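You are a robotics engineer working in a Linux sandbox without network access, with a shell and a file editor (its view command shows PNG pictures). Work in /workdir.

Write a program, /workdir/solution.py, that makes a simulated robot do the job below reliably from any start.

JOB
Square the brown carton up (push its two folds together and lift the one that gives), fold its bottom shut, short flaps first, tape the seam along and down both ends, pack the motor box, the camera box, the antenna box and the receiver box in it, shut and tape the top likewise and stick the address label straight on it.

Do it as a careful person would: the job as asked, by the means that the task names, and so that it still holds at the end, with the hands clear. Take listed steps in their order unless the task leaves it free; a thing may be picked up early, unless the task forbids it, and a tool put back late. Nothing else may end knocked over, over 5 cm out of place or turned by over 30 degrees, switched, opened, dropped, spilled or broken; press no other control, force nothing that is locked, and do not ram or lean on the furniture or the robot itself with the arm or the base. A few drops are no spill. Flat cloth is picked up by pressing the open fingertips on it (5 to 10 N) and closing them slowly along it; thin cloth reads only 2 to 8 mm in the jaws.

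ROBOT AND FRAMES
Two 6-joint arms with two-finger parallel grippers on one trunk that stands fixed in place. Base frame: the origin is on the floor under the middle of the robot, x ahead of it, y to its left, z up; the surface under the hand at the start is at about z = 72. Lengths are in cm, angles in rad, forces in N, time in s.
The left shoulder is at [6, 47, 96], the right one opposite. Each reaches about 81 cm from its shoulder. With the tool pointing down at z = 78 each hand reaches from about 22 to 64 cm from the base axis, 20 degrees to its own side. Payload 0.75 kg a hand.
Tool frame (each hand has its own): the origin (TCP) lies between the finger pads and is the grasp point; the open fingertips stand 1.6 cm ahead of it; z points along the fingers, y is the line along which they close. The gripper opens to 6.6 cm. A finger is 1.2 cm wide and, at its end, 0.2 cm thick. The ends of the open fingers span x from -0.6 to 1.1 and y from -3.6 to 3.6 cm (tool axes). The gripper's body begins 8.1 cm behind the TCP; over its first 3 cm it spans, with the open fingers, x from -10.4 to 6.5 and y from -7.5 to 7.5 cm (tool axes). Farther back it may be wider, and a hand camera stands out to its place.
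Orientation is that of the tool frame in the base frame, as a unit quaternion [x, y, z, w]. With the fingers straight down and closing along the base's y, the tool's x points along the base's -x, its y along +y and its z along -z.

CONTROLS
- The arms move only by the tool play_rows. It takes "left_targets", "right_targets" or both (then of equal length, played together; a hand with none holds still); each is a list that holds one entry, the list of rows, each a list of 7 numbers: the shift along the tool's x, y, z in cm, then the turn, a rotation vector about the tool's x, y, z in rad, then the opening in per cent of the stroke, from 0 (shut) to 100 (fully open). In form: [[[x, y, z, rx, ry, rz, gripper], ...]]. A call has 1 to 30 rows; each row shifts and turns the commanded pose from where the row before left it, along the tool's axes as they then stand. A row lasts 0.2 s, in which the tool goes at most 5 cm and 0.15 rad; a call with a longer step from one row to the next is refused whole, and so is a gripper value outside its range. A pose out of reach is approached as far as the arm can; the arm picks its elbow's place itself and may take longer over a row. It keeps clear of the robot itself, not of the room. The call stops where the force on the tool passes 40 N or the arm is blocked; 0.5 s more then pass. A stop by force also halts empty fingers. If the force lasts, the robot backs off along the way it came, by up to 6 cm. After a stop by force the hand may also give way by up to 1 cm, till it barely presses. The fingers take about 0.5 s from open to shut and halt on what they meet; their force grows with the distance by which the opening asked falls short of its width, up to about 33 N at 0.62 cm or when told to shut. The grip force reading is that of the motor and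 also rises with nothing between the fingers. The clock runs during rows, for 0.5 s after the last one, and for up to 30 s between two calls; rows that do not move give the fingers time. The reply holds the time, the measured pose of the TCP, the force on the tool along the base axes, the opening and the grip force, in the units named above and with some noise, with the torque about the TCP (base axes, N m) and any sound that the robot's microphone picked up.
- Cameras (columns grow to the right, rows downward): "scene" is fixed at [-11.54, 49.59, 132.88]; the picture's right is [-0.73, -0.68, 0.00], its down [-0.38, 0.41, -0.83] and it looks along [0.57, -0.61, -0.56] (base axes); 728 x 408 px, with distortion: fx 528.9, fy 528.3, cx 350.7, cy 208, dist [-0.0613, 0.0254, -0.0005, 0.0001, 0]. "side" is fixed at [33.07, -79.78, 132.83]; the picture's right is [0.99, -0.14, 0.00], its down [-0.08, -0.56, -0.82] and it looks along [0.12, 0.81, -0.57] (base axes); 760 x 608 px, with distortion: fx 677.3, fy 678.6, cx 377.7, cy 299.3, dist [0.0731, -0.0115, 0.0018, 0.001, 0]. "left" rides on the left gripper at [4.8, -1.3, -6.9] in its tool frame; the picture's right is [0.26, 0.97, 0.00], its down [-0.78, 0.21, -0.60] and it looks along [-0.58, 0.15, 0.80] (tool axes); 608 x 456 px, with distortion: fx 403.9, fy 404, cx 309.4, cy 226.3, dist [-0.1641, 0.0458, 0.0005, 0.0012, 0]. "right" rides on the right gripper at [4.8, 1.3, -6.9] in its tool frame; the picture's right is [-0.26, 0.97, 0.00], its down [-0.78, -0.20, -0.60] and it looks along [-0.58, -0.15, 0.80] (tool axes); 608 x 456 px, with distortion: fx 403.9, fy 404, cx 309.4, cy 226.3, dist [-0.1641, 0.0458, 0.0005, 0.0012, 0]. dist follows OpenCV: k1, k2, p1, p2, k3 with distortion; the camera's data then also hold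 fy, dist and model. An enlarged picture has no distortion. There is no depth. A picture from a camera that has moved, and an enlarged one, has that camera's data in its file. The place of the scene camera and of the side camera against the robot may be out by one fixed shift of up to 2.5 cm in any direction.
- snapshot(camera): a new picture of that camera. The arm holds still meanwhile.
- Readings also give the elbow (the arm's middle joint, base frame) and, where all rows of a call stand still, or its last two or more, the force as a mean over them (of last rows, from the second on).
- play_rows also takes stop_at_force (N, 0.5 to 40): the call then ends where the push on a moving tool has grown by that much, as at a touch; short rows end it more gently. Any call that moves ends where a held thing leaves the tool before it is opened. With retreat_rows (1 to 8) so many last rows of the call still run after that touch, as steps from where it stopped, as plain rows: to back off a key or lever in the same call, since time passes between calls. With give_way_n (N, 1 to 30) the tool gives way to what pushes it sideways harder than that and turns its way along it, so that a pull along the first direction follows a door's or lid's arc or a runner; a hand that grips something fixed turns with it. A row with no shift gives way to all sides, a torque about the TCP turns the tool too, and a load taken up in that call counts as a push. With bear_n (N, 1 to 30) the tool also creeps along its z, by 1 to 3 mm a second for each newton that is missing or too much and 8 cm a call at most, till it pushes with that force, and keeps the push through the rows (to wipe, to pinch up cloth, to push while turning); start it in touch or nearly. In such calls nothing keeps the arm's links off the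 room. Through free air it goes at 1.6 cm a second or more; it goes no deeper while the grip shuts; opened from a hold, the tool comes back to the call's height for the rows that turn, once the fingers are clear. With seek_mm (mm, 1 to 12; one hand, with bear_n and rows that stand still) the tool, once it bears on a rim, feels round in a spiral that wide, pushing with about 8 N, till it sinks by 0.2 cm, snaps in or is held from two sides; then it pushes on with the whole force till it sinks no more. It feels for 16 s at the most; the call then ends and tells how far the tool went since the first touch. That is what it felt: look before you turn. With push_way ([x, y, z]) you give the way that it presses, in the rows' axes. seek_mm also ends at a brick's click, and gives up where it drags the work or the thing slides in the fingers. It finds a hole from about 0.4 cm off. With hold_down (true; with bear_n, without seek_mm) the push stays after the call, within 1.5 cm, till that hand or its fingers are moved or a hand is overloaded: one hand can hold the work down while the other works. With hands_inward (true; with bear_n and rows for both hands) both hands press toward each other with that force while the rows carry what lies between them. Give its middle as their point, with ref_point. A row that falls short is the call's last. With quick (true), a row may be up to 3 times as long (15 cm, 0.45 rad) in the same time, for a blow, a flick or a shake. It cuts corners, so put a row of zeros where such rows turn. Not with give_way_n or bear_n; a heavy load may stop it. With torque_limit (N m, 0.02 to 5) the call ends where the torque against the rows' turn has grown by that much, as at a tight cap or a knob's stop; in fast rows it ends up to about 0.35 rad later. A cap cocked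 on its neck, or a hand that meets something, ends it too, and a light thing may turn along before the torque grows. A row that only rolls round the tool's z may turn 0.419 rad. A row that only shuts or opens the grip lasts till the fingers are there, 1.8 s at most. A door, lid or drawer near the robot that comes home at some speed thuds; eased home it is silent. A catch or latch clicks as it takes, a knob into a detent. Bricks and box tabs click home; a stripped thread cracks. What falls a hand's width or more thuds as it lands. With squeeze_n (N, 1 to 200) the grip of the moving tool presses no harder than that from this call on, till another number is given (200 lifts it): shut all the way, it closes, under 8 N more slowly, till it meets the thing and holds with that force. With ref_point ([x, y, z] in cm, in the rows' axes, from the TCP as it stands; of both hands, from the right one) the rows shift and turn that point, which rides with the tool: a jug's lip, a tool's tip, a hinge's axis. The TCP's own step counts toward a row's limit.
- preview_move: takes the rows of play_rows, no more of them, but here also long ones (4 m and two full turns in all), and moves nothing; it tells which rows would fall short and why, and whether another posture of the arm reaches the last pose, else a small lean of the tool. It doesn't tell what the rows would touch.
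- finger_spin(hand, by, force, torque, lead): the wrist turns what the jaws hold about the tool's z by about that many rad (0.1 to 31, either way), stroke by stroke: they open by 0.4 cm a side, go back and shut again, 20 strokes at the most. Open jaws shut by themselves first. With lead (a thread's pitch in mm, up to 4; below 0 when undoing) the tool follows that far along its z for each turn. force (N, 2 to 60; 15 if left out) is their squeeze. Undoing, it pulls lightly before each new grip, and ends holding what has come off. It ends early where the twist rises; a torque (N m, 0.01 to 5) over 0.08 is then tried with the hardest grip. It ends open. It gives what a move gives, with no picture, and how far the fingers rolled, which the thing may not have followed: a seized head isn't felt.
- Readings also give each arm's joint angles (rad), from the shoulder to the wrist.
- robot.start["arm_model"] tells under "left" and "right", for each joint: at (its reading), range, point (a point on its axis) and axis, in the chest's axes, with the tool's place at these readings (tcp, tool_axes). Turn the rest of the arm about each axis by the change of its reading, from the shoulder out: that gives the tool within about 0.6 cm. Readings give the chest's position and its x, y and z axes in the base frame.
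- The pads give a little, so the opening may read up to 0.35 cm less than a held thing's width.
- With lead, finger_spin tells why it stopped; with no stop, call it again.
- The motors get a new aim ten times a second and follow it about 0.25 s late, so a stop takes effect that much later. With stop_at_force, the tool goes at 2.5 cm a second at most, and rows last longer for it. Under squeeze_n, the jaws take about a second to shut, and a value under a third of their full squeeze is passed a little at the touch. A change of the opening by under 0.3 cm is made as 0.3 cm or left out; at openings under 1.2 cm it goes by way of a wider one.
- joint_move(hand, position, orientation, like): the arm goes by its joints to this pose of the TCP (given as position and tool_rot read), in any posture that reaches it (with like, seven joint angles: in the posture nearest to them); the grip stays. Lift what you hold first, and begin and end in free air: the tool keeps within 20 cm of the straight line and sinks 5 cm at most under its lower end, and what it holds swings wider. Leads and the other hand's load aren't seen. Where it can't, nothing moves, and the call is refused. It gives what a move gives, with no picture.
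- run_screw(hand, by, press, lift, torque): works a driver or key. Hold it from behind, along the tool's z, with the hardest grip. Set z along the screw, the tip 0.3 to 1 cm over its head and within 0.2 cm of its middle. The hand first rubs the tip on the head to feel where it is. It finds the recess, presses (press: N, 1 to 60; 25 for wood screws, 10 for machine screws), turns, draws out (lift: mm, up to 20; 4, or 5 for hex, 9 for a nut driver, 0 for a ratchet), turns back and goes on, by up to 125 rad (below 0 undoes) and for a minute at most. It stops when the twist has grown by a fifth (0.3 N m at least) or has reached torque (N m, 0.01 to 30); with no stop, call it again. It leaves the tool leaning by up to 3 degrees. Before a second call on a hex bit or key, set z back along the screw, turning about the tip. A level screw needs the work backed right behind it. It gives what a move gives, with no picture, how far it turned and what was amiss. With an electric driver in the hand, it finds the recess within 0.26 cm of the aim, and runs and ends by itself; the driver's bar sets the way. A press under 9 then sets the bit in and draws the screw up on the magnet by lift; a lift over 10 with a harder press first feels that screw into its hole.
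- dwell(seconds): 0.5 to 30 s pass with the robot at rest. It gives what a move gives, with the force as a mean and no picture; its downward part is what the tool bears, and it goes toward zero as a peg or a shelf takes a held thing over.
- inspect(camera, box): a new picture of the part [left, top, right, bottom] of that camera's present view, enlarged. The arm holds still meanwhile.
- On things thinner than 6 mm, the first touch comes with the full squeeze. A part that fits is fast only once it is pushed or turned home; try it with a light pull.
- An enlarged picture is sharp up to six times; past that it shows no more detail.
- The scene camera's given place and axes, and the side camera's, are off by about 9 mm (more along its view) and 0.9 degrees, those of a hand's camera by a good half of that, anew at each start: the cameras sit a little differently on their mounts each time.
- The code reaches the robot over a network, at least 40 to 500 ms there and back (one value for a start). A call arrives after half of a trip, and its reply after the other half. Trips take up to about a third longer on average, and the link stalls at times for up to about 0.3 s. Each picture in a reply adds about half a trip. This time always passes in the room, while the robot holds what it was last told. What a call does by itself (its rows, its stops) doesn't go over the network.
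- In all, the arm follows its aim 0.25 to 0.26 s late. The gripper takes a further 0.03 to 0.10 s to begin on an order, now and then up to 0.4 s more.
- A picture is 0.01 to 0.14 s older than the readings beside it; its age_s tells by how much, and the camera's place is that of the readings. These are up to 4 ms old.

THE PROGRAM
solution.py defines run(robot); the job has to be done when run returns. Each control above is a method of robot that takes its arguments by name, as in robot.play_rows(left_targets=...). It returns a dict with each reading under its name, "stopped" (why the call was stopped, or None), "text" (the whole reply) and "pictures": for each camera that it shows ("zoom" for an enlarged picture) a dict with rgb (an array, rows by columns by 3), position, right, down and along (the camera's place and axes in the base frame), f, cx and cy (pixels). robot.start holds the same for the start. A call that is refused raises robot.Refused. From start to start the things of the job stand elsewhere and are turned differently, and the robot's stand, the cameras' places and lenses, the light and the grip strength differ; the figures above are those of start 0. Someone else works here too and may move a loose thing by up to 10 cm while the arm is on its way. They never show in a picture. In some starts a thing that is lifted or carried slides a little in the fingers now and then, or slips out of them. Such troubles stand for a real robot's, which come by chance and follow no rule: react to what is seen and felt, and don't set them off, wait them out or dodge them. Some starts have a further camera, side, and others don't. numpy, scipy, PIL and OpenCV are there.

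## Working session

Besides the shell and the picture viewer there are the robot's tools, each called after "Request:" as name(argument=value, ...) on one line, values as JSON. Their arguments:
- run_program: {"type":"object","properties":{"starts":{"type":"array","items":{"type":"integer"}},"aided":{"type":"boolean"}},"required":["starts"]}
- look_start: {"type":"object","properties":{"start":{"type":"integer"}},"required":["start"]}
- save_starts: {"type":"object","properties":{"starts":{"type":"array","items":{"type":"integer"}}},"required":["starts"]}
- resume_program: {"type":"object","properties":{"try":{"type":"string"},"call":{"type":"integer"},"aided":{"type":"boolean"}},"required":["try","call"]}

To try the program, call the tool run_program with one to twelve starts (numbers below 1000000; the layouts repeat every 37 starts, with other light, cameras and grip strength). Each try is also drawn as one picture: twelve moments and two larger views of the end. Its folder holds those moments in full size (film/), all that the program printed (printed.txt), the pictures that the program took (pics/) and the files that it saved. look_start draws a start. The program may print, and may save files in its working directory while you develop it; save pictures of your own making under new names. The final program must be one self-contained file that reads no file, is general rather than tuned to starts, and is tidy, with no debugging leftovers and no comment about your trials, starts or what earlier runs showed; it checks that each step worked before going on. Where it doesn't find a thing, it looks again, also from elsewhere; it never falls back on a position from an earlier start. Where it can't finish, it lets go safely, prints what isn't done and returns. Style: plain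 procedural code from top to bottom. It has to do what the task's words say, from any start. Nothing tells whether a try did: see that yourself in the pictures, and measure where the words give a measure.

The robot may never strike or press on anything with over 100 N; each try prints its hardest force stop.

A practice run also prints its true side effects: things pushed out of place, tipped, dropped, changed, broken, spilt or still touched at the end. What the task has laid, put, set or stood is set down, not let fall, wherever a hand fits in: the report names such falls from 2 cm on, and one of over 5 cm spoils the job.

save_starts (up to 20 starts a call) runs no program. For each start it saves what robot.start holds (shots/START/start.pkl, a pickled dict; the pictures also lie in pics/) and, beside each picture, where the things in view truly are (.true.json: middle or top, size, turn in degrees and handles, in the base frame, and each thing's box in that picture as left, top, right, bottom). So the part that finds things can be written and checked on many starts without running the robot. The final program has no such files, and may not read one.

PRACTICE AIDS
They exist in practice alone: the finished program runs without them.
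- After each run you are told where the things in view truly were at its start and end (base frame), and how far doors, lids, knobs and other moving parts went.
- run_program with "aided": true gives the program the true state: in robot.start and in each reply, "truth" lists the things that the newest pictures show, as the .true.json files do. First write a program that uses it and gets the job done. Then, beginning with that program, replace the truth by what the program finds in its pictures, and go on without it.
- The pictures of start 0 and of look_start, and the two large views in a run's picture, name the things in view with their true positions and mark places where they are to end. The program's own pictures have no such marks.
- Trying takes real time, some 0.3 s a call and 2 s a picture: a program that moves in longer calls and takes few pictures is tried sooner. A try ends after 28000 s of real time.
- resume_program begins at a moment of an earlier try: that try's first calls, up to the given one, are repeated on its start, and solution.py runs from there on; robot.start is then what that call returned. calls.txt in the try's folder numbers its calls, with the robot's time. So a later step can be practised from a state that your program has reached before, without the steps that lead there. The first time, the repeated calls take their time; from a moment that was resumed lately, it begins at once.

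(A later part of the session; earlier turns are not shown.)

Request:
run_program(starts=[999,1000,1001,1003,1004,1005,1007,1008,1009,1010,1011,1014])

```text
start 999: the program ran to its end; ended at 1457 s after 672 calls; force stops 0; side effects: none; picture: runs/139_start999/film.png
truly, at the start (base frame, cm): brown carton middle [44.3, -10.8, 72.2], turned -108.0 degrees; motor box middle [37.4, 23.9, 74.0], turned 157.0 degrees; brown carton inside top [40.1, -9.4, 79.8], turned -108.0 degrees; camera box middle [31.3, 6.9, 73.8], turned 117.0 degrees; antenna box middle [46.6, 22.0, 73.4], turned -79.0 degrees; receiver box middle [41.0, 9.2, 73.2], turned 88.0 degrees; address label middle [56.1, 13.2, 79.5], turned -66.0 degrees; brown carton front bottom flap middle [35.9, -8.1, 72.2], turned to 0.0 degrees (shut 90.0, open 0.0); brown carton left bottom flap middle [37.3, -4.9, 72.8], turned to 0.0 degrees (shut 90.0, open 0.0); brown carton back bottom flap middle [31.3, -22.4, 73.1], turned to 0.0 degrees (shut 90.0, open 0.0); brown carton left wall middle [45.4, -7.5, 72.8], turned to 2.0 degrees (shut 90.0, open 0.0); brown carton back wall middle [39.8, -25.1, 73.1], turned to 178.0 degrees (shut 90.0, open 0.0); brown carton right bottom flap middle [30.6, -25.8, 72.4], turned to -0.0 degrees (shut 90.0, open 0.0); brown carton right wall middle [38.7, -28.4, 72.4], turned to 2.0 degrees (shut 90.0, open 0.0); brown carton left top flap middle [53.5, -10.1, 72.8], turned to 0.0 degrees (shut 90.0, open 0.0); brown carton front top flap middle [52.8, -13.5, 72.2], turned to 0.0 degrees (shut 90.0, open 0.0)
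truly, at the end (base frame, cm): brown carton middle [45.3, -9.5, 77.2], turned -88.0 degrees; motor box middle [41.3, -8.0, 74.6], turned -92.0 degrees; brown carton inside top [37.6, -9.7, 72.8], turned -88.0 degrees; camera box middle [34.1, -8.5, 74.4], turned -88.0 degrees; antenna box middle [40.9, -15.8, 74.1], turned -90.0 degrees; receiver box middle [34.7, -15.6, 73.9], turned 90.0 degrees; address label middle [34.5, -9.2, 82.5], turned -177.0 degrees; brown carton right top flap middle [37.8, -17.2, 81.8], turned to 91.6 degrees (shut 90.0, open 0.0); brown carton right wall middle [38.0, -21.0, 77.2], turned to 89.1 degrees (shut 90.0, open 0.0); red tape gun middle [51.2, -50.6, 74.9], turned -7.0 degrees; brown carton back top flap middle [33.8, -10.1, 82.3], turned to 90.4 degrees (shut 90.0, open 0.0); brown carton front top flap middle [41.5, -9.6, 82.3], turned to 90.4 degrees (shut 90.0, open 0.0); brown carton right bottom flap middle [37.8, -17.2, 72.5], turned to 89.7 degrees (shut 90.0, open 0.0); brown carton back wall middle [30.0, -10.2, 77.2], turned to 90.9 degrees (shut 90.0, open 0.0)
truly, parts that move: brown carton front bottom flap turns from 90 (shut) to 0 (open) degrees: 0 at the start, 0 to 90.7 on the way, 90 at the end; brown carton left bottom flap turns from 90 (shut) to 0 (open) degrees: 0 at the start, 0 to 172 on the way, 89.7 at the end; brown carton back bottom flap turns from 90 (shut) to 0 (open) degrees: 0 at the start, 0 to 90.8 on the way, 90 at the end; brown carton left wall turns from 90 (shut) to 0 (open) degrees: 2 at the start, 2 to 135 on the way, 89.1 at the end; brown carton back wall turns from 90 (shut) to 0 (open) degrees: 178 at the start, 45 to 178 on the way, 90.9 at the end; brown carton right bottom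 flap turns from 90 (shut) to 0 (open) degrees: -0 at the start, -0 to 172 on the way, 89.7 at the end; brown carton right wall turns from 90 (shut) to 0 (open) degrees: 2 at the start, 2 to 135 on the way, 89.1 at the end; brown carton left top flap turns from 90 (shut) to 0 (open) degrees: 0 at the start, 0 to 172 on the way, 94.5 at the end
tape half: stopped in row 6 (right hand): the held thing left the tool; the commanded pose is now the measured one

start 1000: the program ran to its end; ended at 1679 s after 657 calls; force stops 0; side effects: none; picture: runs/139_start1000/film.png
truly, at the start (base frame, cm): brown carton middle [46.5, -6.5, 72.2], turned -90.0 degrees; motor box middle [34.1, 19.4, 74.0], turned 47.0 degrees; brown carton inside top [42.0, -6.5, 79.8], turned -90.0 degrees; camera box middle [34.8, 11.1, 73.8], turned 24.0 degrees; antenna box middle [46.1, 22.4, 73.4], turned 35.0 degrees; receiver box middle [49.9, 8.8, 73.2], turned -102.0 degrees; address label middle [56.8, 22.0, 79.5], turned -90.0 degrees; brown carton back bottom flap middle [37.6, -21.5, 73.1], turned to 0.0 degrees (shut 90.0, open 0.0); brown carton back wall middle [46.5, -21.5, 73.1], turned to 178.0 degrees (shut 90.0, open 0.0); brown carton right bottom flap middle [38.0, -25.0, 72.4], turned to -0.0 degrees (shut 90.0, open 0.0); brown carton front bottom flap middle [37.6, -6.5, 72.2], turned to 0.0 degrees (shut 90.0, open 0.0); brown carton right wall middle [46.5, -25.0, 72.4], turned to 2.0 degrees (shut 90.0, open 0.0); brown carton left bottom flap middle [38.0, -3.0, 72.8], turned to 0.0 degrees (shut 90.0, open 0.0); brown carton left wall middle [46.5, -3.0, 72.8], turned to 2.0 degrees (shut 90.0, open 0.0); brown carton back top flap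 middle [55.4, -21.5, 73.1], turned to 0.0 degrees (shut 90.0, open 0.0); brown carton right top flap middle [55.0, -25.0, 72.4], turned to -0.0 degrees (shut 90.0, open 0.0)
truly, at the end (base frame, cm): brown carton middle [47.2, -9.3, 77.2], turned -88.0 degrees; motor box middle [43.0, -8.2, 74.5], turned -91.0 degrees; brown carton inside top [39.6, -9.6, 72.8], turned -88.0 degrees; camera box middle [35.9, -8.4, 74.4], turned -86.0 degrees; antenna box middle [43.4, -15.6, 74.1], turned -90.0 degrees; receiver box middle [37.1, -15.2, 73.9], turned -88.0 degrees; address label middle [35.9, -9.6, 82.5], turned 179.0 degrees; brown carton right top flap middle [39.8, -17.1, 81.9], turned to 90.7 degrees (shut 90.0, open 0.0); brown carton right wall middle [40.0, -20.9, 77.2], turned to 88.9 degrees (shut 90.0, open 0.0); red tape gun middle [50.1, -47.4, 74.9], turned 5.0 degrees; brown carton back top flap middle [35.7, -10.0, 82.3], turned to 90.4 degrees (shut 90.0, open 0.0); brown carton front top flap middle [43.4, -9.4, 82.3], turned to 90.3 degrees (shut 90.0, open 0.0); brown carton right bottom flap middle [39.8, -17.1, 72.5], turned to 89.7 degrees (shut 90.0, open 0.0); brown carton back wall middle [31.9, -10.1, 77.2], turned to 91.1 degrees (shut 90.0, open 0.0); label feeder middle [60.6, 22.0, 75.7], turned -90.0 degrees
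truly, parts that move: brown carton back bottom flap turns from 90 (shut) to 0 (open) degrees: 0 at the start, 0 to 90.7 on the way, 90 at the end; brown carton back wall turns from 90 (shut) to 0 (open) degrees: 178 at the start, 45 to 178 on the way, 91.1 at the end; brown carton right bottom flap turns from 90 (shut) to 0 (open) degrees: -0 at the start, -0 to 172 on the way, 89.7 at the end; brown carton front bottom flap turns from 90 (shut) to 0 (open) degrees: 0 at the start, 0 to 90.6 on the way, 90 at the end; brown carton right wall turns from 90 (shut) to 0 (open) degrees: 2 at the start, 2 to 135 on the way, 88.9 at the end; brown carton left bottom flap turns from 90 (shut) to 0 (open) degrees: 0 at the start, 0 to 172 on the way, 89.7 at the end; brown carton left wall turns from 90 (shut) to 0 (open) degrees: 2 at the start, 2 to 135 on the way, 88.9 at the end; brown carton back top flap turns from 90 (shut) to 0 (open) degrees: 0 at the start, -65.8 to 90.6 on the way, 90.4 at the end
park box: the left hand does not hold the receiver box

start 1001: the program ran to its end; ended at 1441 s after 704 calls; force stops 0; side effects: none; picture: runs/139_start1001/film.png
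truly, at the start (base frame, cm): brown carton middle [41.5, -11.5, 72.2], turned -90.0 degrees; motor box middle [30.5, 19.5, 74.0], turned -86.0 degrees; brown carton inside top [37.0, -11.5, 79.8], turned -90.0 degrees; camera box middle [28.0, 12.7, 73.8], turned 6.0 degrees; antenna box middle [42.2, 23.3, 73.4], turned 20.0 degrees; receiver box middle [47.1, 4.9, 73.2], turned 104.0 degrees; address label middle [51.8, 17.0, 79.5], turned -90.0 degrees; brown carton back wall middle [41.5, -26.5, 73.1], turned to 178.0 degrees (shut 90.0, open 0.0); brown carton back bottom flap middle [32.6, -26.5, 73.1], turned to 0.0 degrees (shut 90.0, open 0.0); brown carton front bottom flap middle [32.6, -11.5, 72.2], turned to 0.0 degrees (shut 90.0, open 0.0); brown carton left wall middle [41.5, -8.0, 72.8], turned to 2.0 degrees (shut 90.0, open 0.0); brown carton left bottom flap middle [33.0, -8.0, 72.8], turned to 0.0 degrees (shut 90.0, open 0.0); brown carton right wall middle [41.5, -30.0, 72.4], turned to 2.0 degrees (shut 90.0, open 0.0); brown carton right bottom flap middle [33.0, -30.0, 72.4], turned to -0.0 degrees (shut 90.0, open 0.0); brown carton back top flap middle [50.4, -26.5, 73.1], turned to 0.0 degrees (shut 90.0, open 0.0); brown carton front top flap middle [50.4, -11.5, 72.2], turned to 0.0 degrees (shut 90.0, open 0.0)
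truly, at the end (base frame, cm): brown carton middle [46.5, -13.0, 77.2], turned -87.0 degrees; motor box middle [42.9, -11.6, 74.6], turned 90.0 degrees; brown carton inside top [38.8, -13.4, 72.8], turned -87.0 degrees; camera box middle [35.8, -12.4, 74.3], turned -87.0 degrees; antenna box middle [43.1, -19.0, 74.1], turned -89.0 degrees; receiver box middle [36.4, -18.8, 73.9], turned 90.0 degrees; address label middle [35.1, -13.2, 82.5], turned -176.0 degrees; brown carton right top flap middle [39.1, -20.9, 81.8], turned to 91.2 degrees (shut 90.0, open 0.0); brown carton right wall middle [39.4, -24.7, 77.2], turned to 89.0 degrees (shut 90.0, open 0.0); brown carton back top flap middle [34.9, -13.8, 82.3], turned to 90.4 degrees (shut 90.0, open 0.0); brown carton front top flap middle [42.6, -13.2, 82.3], turned to 90.4 degrees (shut 90.0, open 0.0); red tape gun middle [45.5, -52.6, 74.9], turned 5.0 degrees; brown carton back wall middle [31.1, -14.0, 77.2], turned to 91.0 degrees (shut 90.0, open 0.0); brown carton left top flap middle [38.4, -6.1, 81.5], turned to 96.5 degrees (shut 90.0, open 0.0); brown carton back bottom flap middle [34.9, -13.8, 72.2], turned to 90.0 degrees (shut 90.0, open 0.0); label feeder middle [55.6, 17.0, 75.7], turned -90.0 degrees
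truly, parts that move: brown carton back wall turns from 90 (shut) to 0 (open) degrees: 178 at the start, 45 to 178 on the way, 91 at the end; brown carton back bottom flap turns from 90 (shut) to 0 (open) degrees: 0 at the start, 0 to 91 on the way, 90 at the end; brown carton front bottom flap turns from 90 (shut) to 0 (open) degrees: 0 at the start, 0 to 90.9 on the way, 90 at the end; brown carton left wall turns from 90 (shut) to 0 (open) degrees: 2 at the start, 2 to 135 on the way, 89 at the end; brown carton left bottom flap turns from 90 (shut) to 0 (open) degrees: 0 at the start, 0 to 172 on the way, 89.7 at the end; brown carton right wall turns from 90 (shut) to 0 (open) degrees: 2 at the start, 2 to 135 on the way, 89 at the end; brown carton right bottom flap turns from 90 (shut) to 0 (open) degrees: -0 at the start, -0 to 172 on the way, 89.7 at the end; brown carton back top flap turns from 90 (shut) to 0 (open) degrees: 0 at the start, -66.5 to 90.7 on the way, 90.4 at the end
tape half: the tape is not to be seen

start 1003: the program ran to its end; ended at 1396 s after 641 calls; force stops 0; side effects: none; picture: runs/139_start1003/film.png
truly, at the start (base frame, cm): brown carton middle [46.4, -12.7, 72.2], turned -101.0 degrees; motor box middle [39.7, 24.0, 74.0], turned 100.0 degrees; brown carton inside top [42.0, -11.8, 79.8], turned -101.0 degrees; camera box middle [63.7, 9.4, 73.8], turned 94.0 degrees; antenna box middle [54.6, 8.3, 73.4], turned -168.0 degrees; receiver box middle [42.2, 11.5, 73.2], turned 96.0 degrees; address label middle [59.5, 24.2, 79.5], turned -91.0 degrees; brown carton back bottom flap middle [34.8, -25.7, 73.1], turned to 0.0 degrees (shut 90.0, open 0.0); brown carton front bottom flap middle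 [37.7, -11.0, 72.2], turned to 0.0 degrees (shut 90.0, open 0.0); brown carton back wall middle [43.5, -27.4, 73.1], turned to 178.0 degrees (shut 90.0, open 0.0); brown carton left bottom flap middle [38.7, -7.6, 72.8], turned to 0.0 degrees (shut 90.0, open 0.0); brown carton left wall middle [47.1, -9.3, 72.8], turned to 2.0 degrees (shut 90.0, open 0.0); brown carton back top flap middle [52.2, -29.1, 73.1], turned to 0.0 degrees (shut 90.0, open 0.0); brown carton front top flap middle [55.1, -14.4, 72.2], turned to 0.0 degrees (shut 90.0, open 0.0); brown carton left top flap middle [55.4, -10.9, 72.8], turned to 0.0 degrees (shut 90.0, open 0.0); label feeder middle [63.3, 24.1, 75.7], turned -91.0 degrees
truly, at the end (base frame, cm): brown carton middle [47.4, -9.9, 77.2], turned -88.0 degrees; motor box middle [43.4, -8.3, 74.6], turned -88.0 degrees; brown carton inside top [39.7, -10.2, 72.8], turned -88.0 degrees; camera box middle [36.1, -9.2, 74.3], turned -87.0 degrees; antenna box middle [43.4, -15.9, 74.1], turned 95.0 degrees; receiver box middle [36.8, -16.0, 73.9], turned 90.0 degrees; address label middle [36.4, -9.8, 82.5], turned -179.0 degrees; brown carton right top flap middle [40.0, -17.7, 81.8], turned to 92.3 degrees (shut 90.0, open 0.0); brown carton right wall middle [40.2, -21.5, 77.2], turned to 88.9 degrees (shut 90.0, open 0.0); brown carton back top flap middle [35.9, -10.7, 82.3], turned to 90.4 degrees (shut 90.0, open 0.0); brown carton front top flap middle [43.6, -10.1, 82.3], turned to 90.4 degrees (shut 90.0, open 0.0); red tape gun middle [58.3, -45.8, 74.9], turned -1.0 degrees; brown carton back wall middle [32.1, -10.8, 77.2], turned to 91.1 degrees (shut 90.0, open 0.0); label feeder middle [63.3, 24.1, 75.7], turned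 -91.0 degrees
truly, parts that move: brown carton back bottom flap turns from 90 (shut) to 0 (open) degrees: 0 at the start, 0 to 90.6 on the way, 90 at the end; brown carton front bottom flap turns from 90 (shut) to 0 (open) degrees: 0 at the start, 0 to 90.8 on the way, 90 at the end; brown carton back wall turns from 90 (shut) to 0 (open) degrees: 178 at the start, 45 to 178 on the way, 91.1 at the end; brown carton left bottom flap turns from 90 (shut) to 0 (open) degrees: 0 at the start, 0 to 172 on the way, 89.7 at the end; brown carton left wall turns from 90 (shut) to 0 (open) degrees: 2 at the start, 2 to 135 on the way, 88.9 at the end; brown carton back top flap turns from 90 (shut) to 0 (open) degrees: 0 at the start, -69.5 to 90.6 on the way, 90.4 at the end; brown carton front top flap turns from 90 (shut) to 0 (open) degrees: 0 at the start, -58.4 to 90.7 on the way, 90.4 at the end; brown carton left top flap turns from 90 (shut) to 0 (open) degrees: 0 at the start, 0 to 172 on the way, 96.1 at the end

start 1004: the program ran to its end; ended at 1441 s after 695 calls; force stops 0; side effects: none; picture: runs/139_start1004/film.png
truly, at the start (base frame, cm): brown carton middle [49.3, -14.7, 72.2], turned -109.0 degrees; motor box middle [30.5, 15.8, 74.0], turned 39.0 degrees; brown carton inside top [45.1, -13.2, 79.8], turned -109.0 degrees; camera box middle [29.2, -1.0, 73.8], turned 134.0 degrees; antenna box middle [36.1, 7.7, 73.4], turned 168.0 degrees; receiver box middle [49.4, 8.2, 73.2], turned -25.0 degrees; address label middle [60.1, 8.6, 79.5], turned -108.0 degrees; brown carton back bottom flap middle [35.9, -25.9, 73.1], turned to 0.0 degrees (shut 90.0, open 0.0); brown carton front bottom flap middle [40.9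, -11.7, 72.2], turned to 0.0 degrees (shut 90.0, open 0.0); brown carton left bottom flap middle [42.4, -8.5, 72.8], turned to 0.0 degrees (shut 90.0, open 0.0); brown carton right bottom flap middle [35.2, -29.3, 72.4], turned to -0.0 degrees (shut 90.0, open 0.0); brown carton back wall middle [44.3, -28.8, 73.1], turned to 178.0 degrees (shut 90.0, open 0.0); brown carton left wall middle [50.5, -11.4, 72.8], turned to 2.0 degrees (shut 90.0, open 0.0); brown carton right wall middle [43.2, -32.2, 72.4], turned to 2.0 degrees (shut 90.0, open 0.0); brown carton left top flap middle [58.5, -14.2, 72.8], turned to 0.0 degrees (shut 90.0, open 0.0); brown carton back top flap middle [52.7, -31.8, 73.1], turned to 0.0 degrees (shut 90.0, open 0.0)
truly, at the end (base frame, cm): brown carton middle [47.0, -9.6, 77.2], turned -87.0 degrees; motor box middle [43.4, -8.3, 74.5], turned 179.0 degrees; brown carton inside top [39.3, -9.9, 72.8], turned -87.0 degrees; camera box middle [36.1, -9.2, 74.3], turned 92.0 degrees; antenna box middle [42.8, -15.9, 74.1], turned -87.0 degrees; receiver box middle [36.5, -16.6, 73.9], turned 93.0 degrees; address label middle [35.2, -9.3, 82.5], turned -179.0 degrees; brown carton right top flap middle [39.7, -17.4, 81.8], turned to 92.1 degrees (shut 90.0, open 0.0); brown carton right wall middle [39.9, -21.2, 77.2], turned to 89.1 degrees (shut 90.0, open 0.0); brown carton back top flap middle [35.5, -10.4, 82.3], turned to 90.4 degrees (shut 90.0, open 0.0); brown carton front top flap middle [43.2, -9.7, 82.3], turned to 90.4 degrees (shut 90.0, open 0.0); brown carton back wall middle [31.7, -10.5, 77.2], turned to 90.9 degrees (shut 90.0, open 0.0); red tape gun middle [49.4, -60.3, 74.9], turned -14.0 degrees
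truly, parts that move: brown carton back bottom flap turns from 90 (shut) to 0 (open) degrees: 0 at the start, 0 to 90.6 on the way, 90 at the end; brown carton front bottom flap turns from 90 (shut) to 0 (open) degrees: 0 at the start, 0 to 90.6 on the way, 90 at the end; brown carton left bottom flap turns from 90 (shut) to 0 (open) degrees: 0 at the start, 0 to 172 on the way, 89.7 at the end; brown carton right bottom flap turns from 90 (shut) to 0 (open) degrees: -0 at the start, -0 to 172 on the way, 89.7 at the end; brown carton back wall turns from 90 (shut) to 0 (open) degrees: 178 at the start, 45 to 178 on the way, 90.9 at the end; brown carton left wall turns from 90 (shut) to 0 (open) degrees: 2 at the start, 2 to 135 on the way, 89.1 at the end; brown carton right wall turns from 90 (shut) to 0 (open) degrees: 2 at the start, 2 to 135 on the way, 89.1 at the end; brown carton left top flap turns from 90 (shut) to 0 (open) degrees: 0 at the start, 0 to 172 on the way, 96.7 at the end

start 1005: the program ran to its end; ended at 1547 s after 656 calls; force stops 0; side effects: none; picture: runs/139_start1005/film.png
truly, at the start (base frame, cm): motor box middle [33.6, 22.9, 74.0], turned -8.0 degrees; brown carton inside top [36.8, -9.8, 79.8], turned -54.0 degrees; camera box middle [36.2, 12.9, 73.8], turned 126.0 degrees; antenna box middle [47.2, 23.4, 73.4], turned -162.0 degrees; receiver box middle [51.4, 13.1, 73.2], turned -38.0 degrees; address label middle [61.7, 19.1, 79.5], turned -112.0 degrees; brown carton front bottom flap middle [33.2, -12.4, 72.2], turned to 0.0 degrees (shut 90.0, open 0.0); brown carton back bottom flap middle [42.0, -24.5, 73.1], turned to 0.0 degrees (shut 90.0, open 0.0); brown carton left bottom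 flap middle [31.5, -9.3, 72.8], turned to 0.0 degrees (shut 90.0, open 0.0); brown carton back wall middle [49.2, -19.3, 73.1], turned to 178.0 degrees (shut 90.0, open 0.0); brown carton left wall middle [38.4, -4.3, 72.8], turned to 2.0 degrees (shut 90.0, open 0.0); brown carton right bottom flap middle [44.4, -27.1, 72.4], turned to -0.0 degrees (shut 90.0, open 0.0); brown carton front top flap middle [47.6, -1.9, 72.2], turned to 0.0 degrees (shut 90.0, open 0.0); brown carton left top flap middle [45.2, 0.7, 72.8], turned to 0.0 degrees (shut 90.0, open 0.0); brown carton back top flap middle [56.4, -14.1, 73.1], turned to 0.0 degrees (shut 90.0, open 0.0); red tape gun middle [48.0, -43.2, 74.9], turned 6.0 degrees
truly, at the end (base frame, cm): brown carton middle [47.5, -10.2, 77.2], turned -86.0 degrees; motor box middle [44.5, -8.7, 74.6], turned -179.0 degrees; brown carton inside top [39.9, -10.7, 72.8], turned -86.0 degrees; camera box middle [36.6, -9.8, 74.3], turned -87.0 degrees; antenna box middle [44.1, -16.5, 74.1], turned -89.0 degrees; receiver box middle [37.3, -16.6, 73.9], turned -87.0 degrees; address label middle [36.3, -10.3, 82.5], turned -175.0 degrees; brown carton right top flap middle [40.3, -18.1, 81.7], turned to 93.2 degrees (shut 90.0, open 0.0); brown carton right wall middle [40.6, -21.9, 77.2], turned to 89.1 degrees (shut 90.0, open 0.0); red tape gun middle [49.5, -42.9, 74.9], turned 6.0 degrees; brown carton back top flap middle [36.0, -11.1, 82.3], turned to 90.5 degrees (shut 90.0, open 0.0); brown carton front top flap middle [43.7, -10.4, 82.3], turned to 90.5 degrees (shut 90.0, open 0.0); brown carton right bottom flap middle [40.3, -18.1, 72.5], turned to 89.7 degrees (shut 90.0, open 0.0); brown carton back wall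 middle [32.2, -11.4, 77.2], turned to 90.9 degrees (shut 90.0, open 0.0); brown carton left top flap middle [39.4, -3.4, 81.5], turned to 96.9 degrees (shut 90.0, open 0.0)
truly, parts that move: brown carton front bottom flap turns from 90 (shut) to 0 (open) degrees: 0 at the start, 0 to 91.2 on the way, 90 at the end; brown carton back bottom flap turns from 90 (shut) to 0 (open) degrees: 0 at the start, 0 to 91 on the way, 90 at the end; brown carton left bottom flap turns from 90 (shut) to 0 (open) degrees: 0 at the start, 0 to 172 on the way, 89.7 at the end; brown carton back wall turns from 90 (shut) to 0 (open) degrees: 178 at the start, 45 to 178 on the way, 90.9 at the end; brown carton left wall turns from 90 (shut) to 0 (open) degrees: 2 at the start, 2 to 135 on the way, 89.1 at the end; brown carton right bottom flap turns from 90 (shut) to 0 (open) degrees: -0 at the start, -0 to 172 on the way, 89.7 at the end; brown carton front top flap turns from 90 (shut) to 0 (open) degrees: 0 at the start, -57.9 to 90.8 on the way, 90.5 at the end; brown carton left top flap turns from 90 (shut) to 0 (open) degrees: 0 at the start, 0 to 172 on the way, 96.9 at the end

start 1007: the program ran to its end; ended at 1443 s after 667 calls; force stops 0; side effects: none; picture: runs/139_start1007/film.png
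truly, at the start (base frame, cm): brown carton middle [47.7, -22.1, 72.2], turned -74.0 degrees; motor box middle [38.9, 16.5, 74.0], turned -135.0 degrees; brown carton inside top [43.4, -23.3, 79.8], turned -74.0 degrees; camera box middle [31.6, 5.7, 73.8], turned 177.0 degrees; antenna box middle [41.6, 6.0, 73.4], turned 28.0 degrees; receiver box middle [39.6, -3.4, 73.2], turned 149.0 degrees; address label middle [61.7, 8.8, 79.5], turned -66.0 degrees; brown carton back bottom flap middle [43.3, -38.9, 73.1], turned to 0.0 degrees (shut 90.0, open 0.0); brown carton back wall middle [51.8, -36.5, 73.1], turned to 178.0 degrees (shut 90.0, open 0.0); brown carton front bottom flap middle [39.1, -24.5, 72.2], turned to 0.0 degrees (shut 90.0, open 0.0); brown carton left bottom flap middle [38.5, -21.0, 72.8], turned to 0.0 degrees (shut 90.0, open 0.0); brown carton left wall middle [46.7, -18.7, 72.8], turned to 2.0 degrees (shut 90.0, open 0.0); brown carton right bottom flap middle [44.7, -42.2, 72.4], turned to -0.0 degrees (shut 90.0, open 0.0); brown carton right wall middle [52.8, -39.8, 72.4], turned to 2.0 degrees (shut 90.0, open 0.0); brown carton back top flap middle [60.4, -34.0, 73.1], turned to 0.0 degrees (shut 90.0, open 0.0); brown carton front top flap middle [56.2, -19.6, 72.2], turned to 0.0 degrees (shut 90.0, open 0.0)
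truly, at the end (base frame, cm): brown carton middle [47.1, -14.3, 77.2], turned -86.0 degrees; motor box middle [43.1, -12.4, 74.6], turned 4.0 degrees; brown carton inside top [39.4, -14.8, 72.8], turned -86.0 degrees; camera box middle [35.8, -13.5, 74.4], turned 93.0 degrees; antenna box middle [44.0, -20.3, 74.1], turned 89.0 degrees; receiver box middle [37.5, -20.4, 73.9], turned -86.0 degrees; address label middle [36.0, -14.5, 82.5], turned -177.0 degrees; brown carton right top flap middle [39.8, -22.3, 81.8], turned to 91.4 degrees (shut 90.0, open 0.0); brown carton right wall middle [40.1, -26.1, 77.2], turned to 89.3 degrees (shut 90.0, open 0.0); brown carton back top flap middle [35.5, -15.2, 82.3], turned to 90.4 degrees (shut 90.0, open 0.0); brown carton front top flap middle [43.2, -14.6, 82.3], turned to 90.4 degrees (shut 90.0, open 0.0); brown carton back wall middle [31.7, -15.5, 77.2], turned to 90.7 degrees (shut 90.0, open 0.0); brown carton left top flap middle [39.0, -7.5, 81.7], turned to 93.6 degrees (shut 90.0, open 0.0); brown carton back bottom flap middle [35.5, -15.2, 72.2], turned to 90.0 degrees (shut 90.0, open 0.0); red tape gun middle [56.4, -57.4, 74.9], turned -6.0 degrees; brown carton front bottom flap middle [43.2, -14.6, 72.2], turned to 90.0 degrees (shut 90.0, open 0.0)
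truly, parts that move: brown carton back bottom flap turns from 90 (shut) to 0 (open) degrees: 0 at the start, 0 to 90.6 on the way, 90 at the end; brown carton back wall turns from 90 (shut) to 0 (open) degrees: 178 at the start, 45 to 178 on the way, 90.7 at the end; brown carton front bottom flap turns from 90 (shut) to 0 (open) degrees: 0 at the start, 0 to 90.6 on the way, 90 at the end; brown carton left bottom flap turns from 90 (shut) to 0 (open) degrees: 0 at the start, 0 to 172 on the way, 89.7 at the end; brown carton left wall turns from 90 (shut) to 0 (open) degrees: 2 at the start, 2 to 135 on the way, 89.3 at the end; brown carton right bottom flap turns from 90 (shut) to 0 (open) degrees: -0 at the start, -0 to 172 on the way, 89.7 at the end; brown carton right wall turns from 90 (shut) to 0 (open) degrees: 2 at the start, 2 to 135 on the way, 89.3 at the end; brown carton back top flap turns from 90 (shut) to 0 (open) degrees: 0 at the start, -68.8 to 90.5 on the way, 90.4 at the end

start 1008: the program ran to its end; ended at 1340 s after 641 calls; force stops 0; side effects: none; picture: runs/139_start1008/film.png
truly, at the start (base frame, cm): brown carton middle [34.1, -11.4, 72.2], turned -73.0 degrees; motor box middle [30.7, 24.1, 74.0], turned 43.0 degrees; brown carton inside top [29.9, -12.6, 79.8], turned -73.0 degrees; camera box middle [50.5, 6.2, 73.8], turned -89.0 degrees; antenna box middle [29.5, 13.4, 73.4], turned -95.0 degrees; receiver box middle [37.3, 12.8, 73.2], turned -108.0 degrees; address label middle [56.6, 19.2, 79.5], turned -91.0 degrees; brown carton back wall middle [38.4, -25.7, 73.1], turned to 178.0 degrees (shut 90.0, open 0.0); brown carton back top flap middle [46.9, -23.2, 73.1], turned to 0.0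 degrees (shut 90.0, open 0.0); brown carton left wall middle [33.1, -8.0, 72.8], turned to 2.0 degrees (shut 90.0, open 0.0); brown carton front top flap middle [42.6, -8.8, 72.2], turned to 0.0 degrees (shut 90.0, open 0.0); brown carton left top flap middle [41.3, -5.6, 72.8], turned to 0.0 degrees (shut 90.0, open 0.0); brown carton right wall middle [39.4, -29.1, 72.4], turned to 2.0 degrees (shut 90.0, open 0.0); brown carton back bottom flap middle [29.9, -28.3, 73.1], turned to 0.0 degrees (shut 90.0, open 0.0); brown carton right top flap middle [47.5, -26.7, 72.4], turned to -0.0 degrees (shut 90.0, open 0.0); brown carton front bottom flap middle [25.6, -13.9, 72.2], turned to 0.0 degrees (shut 90.0, open 0.0)
truly, at the end (base frame, cm): brown carton middle [47.5, -11.7, 77.2], turned -87.0 degrees; motor box middle [43.4, -10.0, 74.6], turned -87.0 degrees; brown carton inside top [39.8, -12.1, 72.8], turned -87.0 degrees; camera box middle [36.3, -10.9, 74.4], turned 95.0 degrees; antenna box middle [43.6, -17.3, 74.1], turned -87.0 degrees; receiver box middle [37.6, -17.9, 73.9], turned -86.0 degrees; address label middle [35.9, -12.1, 82.5], turned -176.0 degrees; brown carton right top flap middle [40.2, -19.6, 81.9], turned to 90.4 degrees (shut 90.0, open 0.0); brown carton right wall middle [40.5, -23.4, 77.2], turned to 88.8 degrees (shut 90.0, open 0.0); brown carton back top flap middle [36.0, -12.6, 82.3], turned to 90.4 degrees (shut 90.0, open 0.0); brown carton front top flap middle [43.7, -11.9, 82.3], turned to 90.3 degrees (shut 90.0, open 0.0); brown carton back wall middle [32.2, -12.8, 77.2], turned to 91.2 degrees (shut 90.0, open 0.0); red tape gun middle [56.9, -48.2, 74.9], turned -18.0 degrees; brown carton left top flap middle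 [39.5, -4.9, 81.7], turned to 93.9 degrees (shut 90.0, open 0.0); brown carton back bottom flap middle [36.0, -12.6, 72.2], turned to 90.0 degrees (shut 90.0, open 0.0)
truly, parts that move: brown carton back wall turns from 90 (shut) to 0 (open) degrees: 178 at the start, 45 to 178 on the way, 91.2 at the end; brown carton back top flap turns from 90 (shut) to 0 (open) degrees: 0 at the start, -66.1 to 90.5 on the way, 90.4 at the end; brown carton left wall turns from 90 (shut) to 0 (open) degrees: 2 at the start, 2 to 135 on the way, 88.8 at the end; brown carton front top flap turns from 90 (shut) to 0 (open) degrees: 0 at the start, -68.9 to 90.5 on the way, 90.3 at the end; brown carton left top flap turns from 90 (shut) to 0 (open) degrees: 0 at the start, 0 to 172 on the way, 93.9 at the end; brown carton right wall turns from 90 (shut) to 0 (open) degrees: 2 at the start, 2 to 135 on the way, 88.8 at the end; brown carton back bottom flap turns from 90 (shut) to 0 (open) degrees: 0 at the start, 0 to 90.5 on the way, 90 at the end; brown carton right top flap turns from 90 (shut) to 0 (open) degrees: -0 at the start, -0 to 147.1 on the way, 90.4 at the end

start 1009: the program ran to its end; ended at 164 s after 91 calls; force stops 0; side effects: ct motor is still touched; ct camera is still touched; ct receiver is still touched; picture: runs/139_start1009/film.png
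truly, at the start (base frame, cm): brown carton middle [41.5, -11.5, 72.2], turned -90.0 degrees; motor box middle [38.3, 17.5, 74.0], turned -150.0 degrees; brown carton inside top [37.0, -11.5, 79.8], turned -90.0 degrees; camera box middle [29.3, 5.0, 73.8], turned 141.0 degrees; antenna box middle [51.8, 4.8, 73.4], turned -86.0 degrees; receiver box middle [39.1, 6.4, 73.2], turned 167.0 degrees; address label middle [51.8, 17.0, 79.5], turned -90.0 degrees; brown carton back wall middle [41.5, -26.5, 73.1], turned to 178.0 degrees (shut 90.0, open 0.0); brown carton front bottom flap middle [32.6, -11.5, 72.2], turned to 0.0 degrees (shut 90.0, open 0.0); brown carton left wall middle [41.5, -8.0, 72.8], turned to 2.0 degrees (shut 90.0, open 0.0); brown carton back bottom flap middle [32.6, -26.5, 73.1], turned to 0.0 degrees (shut 90.0, open 0.0); brown carton left bottom flap middle [33.0, -8.0, 72.8], turned to 0.0 degrees (shut 90.0, open 0.0); brown carton right wall middle [41.5, -30.0, 72.4], turned to 2.0 degrees (shut 90.0, open 0.0); brown carton right bottom flap middle [33.0, -30.0, 72.4], turned to -0.0 degrees (shut 90.0, open 0.0); brown carton front top flap middle [50.4, -11.5, 72.2], turned to 0.0 degrees (shut 90.0, open 0.0); brown carton back top flap middle [50.4, -26.5, 73.1], turned to 0.0 degrees (shut 90.0, open 0.0)
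truly, at the end (base frame, cm): brown carton middle [41.5, -11.5, 72.2], turned -90.0 degrees; motor box middle [13.4, 5.1, 85.3], turned -179.0 degrees; brown carton inside top [37.0, -11.5, 79.8], turned -90.0 degrees; camera box middle [3.3, 4.9, 85.1], turned 180.0 degrees; antenna box middle [57.2, 5.4, 73.4], turned -85.0 degrees; receiver box middle [3.1, -4.5, 84.5], turned -179.0 degrees; address label middle [51.8, 17.0, 79.5], turned -90.0 degrees; label feeder middle [55.6, 17.0, 75.7], turned -90.0 degrees; brown carton left top flap middle [50.0, -8.0, 72.8], turned to 0.0 degrees (shut 90.0, open 0.0); brown carton left wall middle [41.5, -8.0, 72.8], turned to 2.0 degrees (shut 90.0, open 0.0); brown carton left bottom flap middle [33.0, -8.0, 72.8], turned to 0.0 degrees (shut 90.0, open 0.0); brown carton front top flap middle [50.4, -11.5, 72.2], turned to 0.0 degrees (shut 90.0, open 0.0); brown carton front bottom flap middle [32.6, -11.5, 72.2], turned to 0.0 degrees (shut 90.0, open 0.0)
truly, parts that move: brown carton back wall turns from 90 (shut) to 0 (open) degrees: 178 at the start, 178 to 178 on the way, 178 at the end; brown carton front bottom flap turns from 90 (shut) to 0 (open) degrees: 0 at the start, 0 to 0 on the way, 0 at the end; brown carton left wall turns from 90 (shut) to 0 (open) degrees: 2 at the start, 2 to 2 on the way, 2 at the end; brown carton back bottom flap turns from 90 (shut) to 0 (open) degrees: 0 at the start, 0 to 0 on the way, 0 at the end; brown carton left bottom flap turns from 90 (shut) to 0 (open) degrees: 0 at the start, 0 to 0 on the way, 0 at the end; brown carton right wall turns from 90 (shut) to 0 (open) degrees: 2 at the start, 2 to 2 on the way, 2 at the end; brown carton right bottom flap turns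 from 90 (shut) to 0 (open) degrees: -0 at the start, -0 to -0 on the way, -0 at the end; brown carton front top flap turns from 90 (shut) to 0 (open) degrees: 0 at the start, 0 to 0 on the way, 0 at the end
park box: the antenna box is no longer where it was
park box: no hand can get at the antenna box
park box: no hand can get at the antenna box
park box: no hand can get at the antenna box
Stopped, because no hand can get at the antenna box. Not done: finding the things, squaring the carton up, folding its bottom shut, taping the bottom, packing the boxes, shutting the top, taping the top, sticking the label on.

start 1010: the program ran to its end; ended at 1410 s after 645 calls; force stops 0; side effects: none; picture: runs/139_start1010/film.png
truly, at the start (base frame, cm): brown carton middle [40.4, -14.9, 72.2], turned -78.0 degrees; motor box middle [29.4, 2.7, 74.0], turned 117.0 degrees; brown carton inside top [36.0, -15.8, 79.8], turned -78.0 degrees; camera box middle [43.8, 14.9, 73.8], turned -172.0 degrees; antenna box middle [42.1, 7.1, 73.4], turned 12.0 degrees; receiver box middle [40.8, 0.7, 73.2], turned 2.0 degrees; address label middle [55.0, 7.9, 79.5], turned -91.0 degrees; brown carton front bottom flap middle [31.7, -16.7, 72.2], turned to 0.0 degrees (shut 90.0, open 0.0); brown carton back bottom flap middle [34.8, -31.4, 73.1], turned to 0.0 degrees (shut 90.0, open 0.0); brown carton left bottom flap middle [31.4, -13.2, 72.8], turned to 0.0 degrees (shut 90.0, open 0.0); brown carton back wall middle [43.5, -29.6, 73.1], turned to 178.0 degrees (shut 90.0, open 0.0); brown carton left wall middle [39.7, -11.5, 72.8], turned to 2.0 degrees (shut 90.0, open 0.0); brown carton right bottom flap middle [35.9, -34.8, 72.4], turned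 to -0.0 degrees (shut 90.0, open 0.0); brown carton right wall middle [44.2, -33.0, 72.4], turned to 2.0 degrees (shut 90.0, open 0.0); brown carton front top flap middle [49.1, -13.1, 72.2], turned to 0.0 degrees (shut 90.0, open 0.0); brown carton left top flap middle [48.0, -9.7, 72.8], turned to 0.0 degrees (shut 90.0, open 0.0)
truly, at the end (base frame, cm): brown carton middle [45.9, -8.7, 77.2], turned -87.0 degrees; motor box middle [41.8, -7.2, 74.6], turned -89.0 degrees; brown carton inside top [38.2, -9.1, 72.8], turned -87.0 degrees; camera box middle [34.8, -8.0, 74.4], turned 93.0 degrees; antenna box middle [42.0, -14.5, 74.1], turned 91.0 degrees; receiver box middle [35.7, -14.3, 73.9], turned 92.0 degrees; address label middle [34.3, -9.0, 82.5], turned -177.0 degrees; brown carton right top flap middle [38.5, -16.6, 81.8], turned to 91.2 degrees (shut 90.0, open 0.0); brown carton right wall middle [38.8, -20.4, 77.2], turned to 88.8 degrees (shut 90.0, open 0.0); brown carton back top flap middle [34.4, -9.6, 82.3], turned to 90.4 degrees (shut 90.0, open 0.0); red tape gun middle [42.4, -60.1, 74.9], turned 10.0 degrees; brown carton front top flap middle [42.1, -8.9, 82.3], turned to 90.4 degrees (shut 90.0, open 0.0); brown carton right bottom flap middle [38.5, -16.6, 72.5], turned to 89.7 degrees (shut 90.0, open 0.0); brown carton back wall middle [30.6, -9.8, 77.2], turned to 91.2 degrees (shut 90.0, open 0.0)
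truly, parts that move: brown carton front bottom flap turns from 90 (shut) to 0 (open) degrees: 0 at the start, 0 to 90.7 on the way, 90 at the end; brown carton back bottom flap turns from 90 (shut) to 0 (open) degrees: 0 at the start, 0 to 90.8 on the way, 90 at the end; brown carton left bottom flap turns from 90 (shut) to 0 (open) degrees: 0 at the start, 0 to 172 on the way, 89.7 at the end; brown carton back wall turns from 90 (shut) to 0 (open) degrees: 178 at the start, 45 to 178 on the way, 91.2 at the end; brown carton left wall turns from 90 (shut) to 0 (open) degrees: 2 at the start, 2 to 135 on the way, 88.8 at the end; brown carton right bottom flap turns from 90 (shut) to 0 (open) degrees: -0 at the start, -0 to 172 on the way, 89.7 at the end; brown carton right wall turns from 90 (shut) to 0 (open) degrees: 2 at the start, 2 to 135 on the way, 88.8 at the end; brown carton front top flap turns from 90 (shut) to 0 (open) degrees: 0 at the start, -65.5 to 90.6 on the way, 90.4 at the end

start 1011: the program ran to its end; ended at 1352 s after 672 calls; force stops 0; side effects: none; picture: runs/139_start1011/film.png
truly, at the start (base frame, cm): brown carton middle [35.9, -13.2, 72.2], turned -72.0 degrees; motor box middle [34.5, 12.3, 74.0], turned 95.0 degrees; brown carton inside top [31.6, -14.6, 79.8], turned -72.0 degrees; camera box middle [26.0, 11.1, 73.8], turned -5.0 degrees; antenna box middle [25.3, 20.1, 73.4], turned 32.0 degrees; receiver box middle [52.6, 0.0, 73.2], turned -90.0 degrees; address label middle [50.2, 18.4, 79.5], turned -88.0 degrees; brown carton left bottom flap middle [26.7, -12.5, 72.8], turned to 0.0 degrees (shut 90.0, open 0.0); brown carton left wall middle [34.7, -9.8, 72.8], turned to 2.0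 degrees (shut 90.0, open 0.0); label feeder middle [54.0, 18.5, 75.7], turned -88.0 degrees; brown carton front bottom flap middle [27.4, -16.0, 72.2], turned to 0.0 degrees (shut 90.0, open 0.0); brown carton left top flap middle [42.8, -7.1, 72.8], turned to 0.0 degrees (shut 90.0, open 0.0); brown carton back bottom flap middle [32.2, -30.2, 73.1], turned to 0.0 degrees (shut 90.0, open 0.0); brown carton back wall middle [40.6, -27.4, 73.1], turned to 178.0 degrees (shut 90.0, open 0.0); brown carton front top flap middle [44.3, -10.3, 72.2], turned to 0.0 degrees (shut 90.0, open 0.0); brown carton right bottom flap middle [33.7, -33.4, 72.4], turned to -0.0 degrees (shut 90.0, open 0.0)
truly, at the end (base frame, cm): brown carton middle [45.1, -13.8, 77.2], turned -86.0 degrees; motor box middle [41.4, -12.1, 74.6], turned 3.0 degrees; brown carton inside top [37.4, -14.3, 72.8], turned -86.0 degrees; camera box middle [33.7, -13.1, 74.4], turned -87.0 degrees; antenna box middle [41.6, -20.2, 74.1], turned 90.0 degrees; address label middle [33.5, -14.3, 82.5], turned -176.0 degrees; brown carton right top flap middle [37.8, -21.8, 81.8], turned to 92.1 degrees (shut 90.0, open 0.0); brown carton right wall middle [38.1, -25.6, 77.2], turned to 88.7 degrees (shut 90.0, open 0.0); brown carton back top flap middle [33.6, -14.9, 82.3], turned to 90.4 degrees (shut 90.0, open 0.0); brown carton front top flap middle [41.3, -14.1, 82.3], turned to 90.4 degrees (shut 90.0, open 0.0); red tape gun middle [45.1, -49.8, 74.9], turned -7.0 degrees; brown carton back wall middle [29.8, -15.1, 77.2], turned to 91.3 degrees (shut 90.0, open 0.0); brown carton left top flap middle [37.0, -7.1, 81.5], turned to 95.9 degrees (shut 90.0, open 0.0); label feeder middle [54.0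, 18.6, 75.7], turned -89.0 degrees; brown carton back bottom flap middle [33.6, -14.9, 72.2], turned to 90.0 degrees (shut 90.0, open 0.0); brown carton front bottom flap middle [41.3, -14.1, 72.2], turned to 90.0 degrees (shut 90.0, open 0.0)
truly, parts that move: brown carton left bottom flap turns from 90 (shut) to 0 (open) degrees: 0 at the start, 0 to 172 on the way, 89.7 at the end; brown carton left wall turns from 90 (shut) to 0 (open) degrees: 2 at the start, 2 to 135 on the way, 88.7 at the end; brown carton front bottom flap turns from 90 (shut) to 0 (open) degrees: 0 at the start, -1.5 to 90.8 on the way, 90 at the end; brown carton left top flap turns from 90 (shut) to 0 (open) degrees: 0 at the start, 0 to 172 on the way, 95.9 at the end; brown carton back bottom flap turns from 90 (shut) to 0 (open) degrees: 0 at the start, -1.2 to 90.8 on the way, 90 at the end; brown carton back wall turns from 90 (shut) to 0 (open) degrees: 178 at the start, 45 to 178 on the way, 91.3 at the end; brown carton front top flap turns from 90 (shut) to 0 (open) degrees: 0 at the start, -64.2 to 90.7 on the way, 90.4 at the end; brown carton right bottom flap turns from 90 (shut) to 0 (open) degrees: -0 at the start, -0 to 172 on the way, 89.7 at the end

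start 1014: the program ran to its end; ended at 1286 s after 648 calls; force stops 0; side effects: none; picture: runs/139_start1014/film.png
truly, at the start (base frame, cm): brown carton middle [35.8, 0.8, 72.2], turned -95.0 degrees; motor box middle [36.9, 27.8, 74.0], turned 86.0 degrees; brown carton inside top [31.4, 1.2, 79.8], turned -95.0 degrees; camera box middle [30.9, 19.1, 73.8], turned 2.0 degrees; antenna box middle [40.5, 18.8, 73.4], turned -23.0 degrees; receiver box middle [58.2, 4.4, 73.2], turned 113.0 degrees; address label middle [54.5, 17.0, 79.5], turned -81.0 degrees; brown carton back wall middle [34.5, -14.1, 73.1], turned to 178.0 degrees (shut 90.0, open 0.0); brown carton back bottom flap middle [25.7, -13.3, 73.1], turned to 0.0 degrees (shut 90.0, open 0.0); brown carton left wall middle [36.1, 4.3, 72.8], turned to 2.0 degrees (shut 90.0, open 0.0); brown carton back top flap middle [43.4, -14.8, 73.1], turned to 0.0 degrees (shut 90.0, open 0.0); brown carton front bottom flap middle [27.0, 1.6, 72.2], turned to 0.0 degrees (shut 90.0, open 0.0); label feeder middle [58.3, 17.6, 75.7], turned -81.0 degrees; brown carton left bottom flap middle [27.7, 5.1, 72.8], turned to 0.0 degrees (shut 90.0, open 0.0); brown carton front top flap middle [44.7, 0.1, 72.2], turned to 0.0 degrees (shut 90.0, open 0.0); brown carton left top flap middle [44.6, 3.6, 72.8], turned to 0.0 degrees (shut 90.0, open 0.0)
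truly, at the end (base frame, cm): brown carton middle [44.6, -10.7, 77.2], turned -86.0 degrees; motor box middle [40.3, -9.3, 74.6], turned -87.0 degrees; camera box middle [33.4, -10.2, 74.4], turned -87.0 degrees; antenna box middle [41.4, -16.9, 74.1], turned 92.0 degrees; receiver box middle [35.0, -16.9, 73.9], turned 92.0 degrees; address label middle [33.1, -10.9, 82.5], turned -175.0 degrees; brown carton right top flap middle [37.4, -18.7, 81.8], turned to 92.0 degrees (shut 90.0, open 0.0); brown carton right wall middle [37.7, -22.5, 77.2], turned to 88.8 degrees (shut 90.0, open 0.0); red tape gun middle [47.4, -42.8, 74.9], turned -14.0 degrees; brown carton back top flap middle [33.1, -11.8, 82.3], turned to 90.4 degrees (shut 90.0, open 0.0); brown carton front top flap middle [40.8, -10.9, 82.3], turned to 90.4 degrees (shut 90.0, open 0.0); brown carton back wall middle [29.3, -12.0, 77.2], turned to 91.2 degrees (shut 90.0, open 0.0); brown carton left top flap middle [36.5, -4.0, 81.5], turned to 95.9 degrees (shut 90.0, open 0.0); label feeder middle [58.3, 17.6, 75.7], turned -81.0 degrees
truly, parts that move: brown carton back wall turns from 90 (shut) to 0 (open) degrees: 178 at the start, 45 to 178 on the way, 91.2 at the end; brown carton back bottom flap turns from 90 (shut) to 0 (open) degrees: 0 at the start, 0 to 90.6 on the way, 90 at the end; brown carton left wall turns from 90 (shut) to 0 (open) degrees: 2 at the start, 2 to 135 on the way, 88.8 at the end; brown carton back top flap turns from 90 (shut) to 0 (open) degrees: 0 at the start, -68 to 90.5 on the way, 90.4 at the end; brown carton front bottom flap turns from 90 (shut) to 0 (open) degrees: 0 at the start, 0 to 90.6 on the way, 90 at the end; brown carton left bottom flap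 turns from 90 (shut) to 0 (open) degrees: 0 at the start, 0 to 172 on the way, 89.7 at the end; brown carton front top flap turns from 90 (shut) to 0 (open) degrees: 0 at the start, -68.5 to 90.7 on the way, 90.4 at the end; brown carton left top flap turns from 90 (shut) to 0 (open) degrees: 0 at the start, 0 to 172 on the way, 95.9 at the end
```

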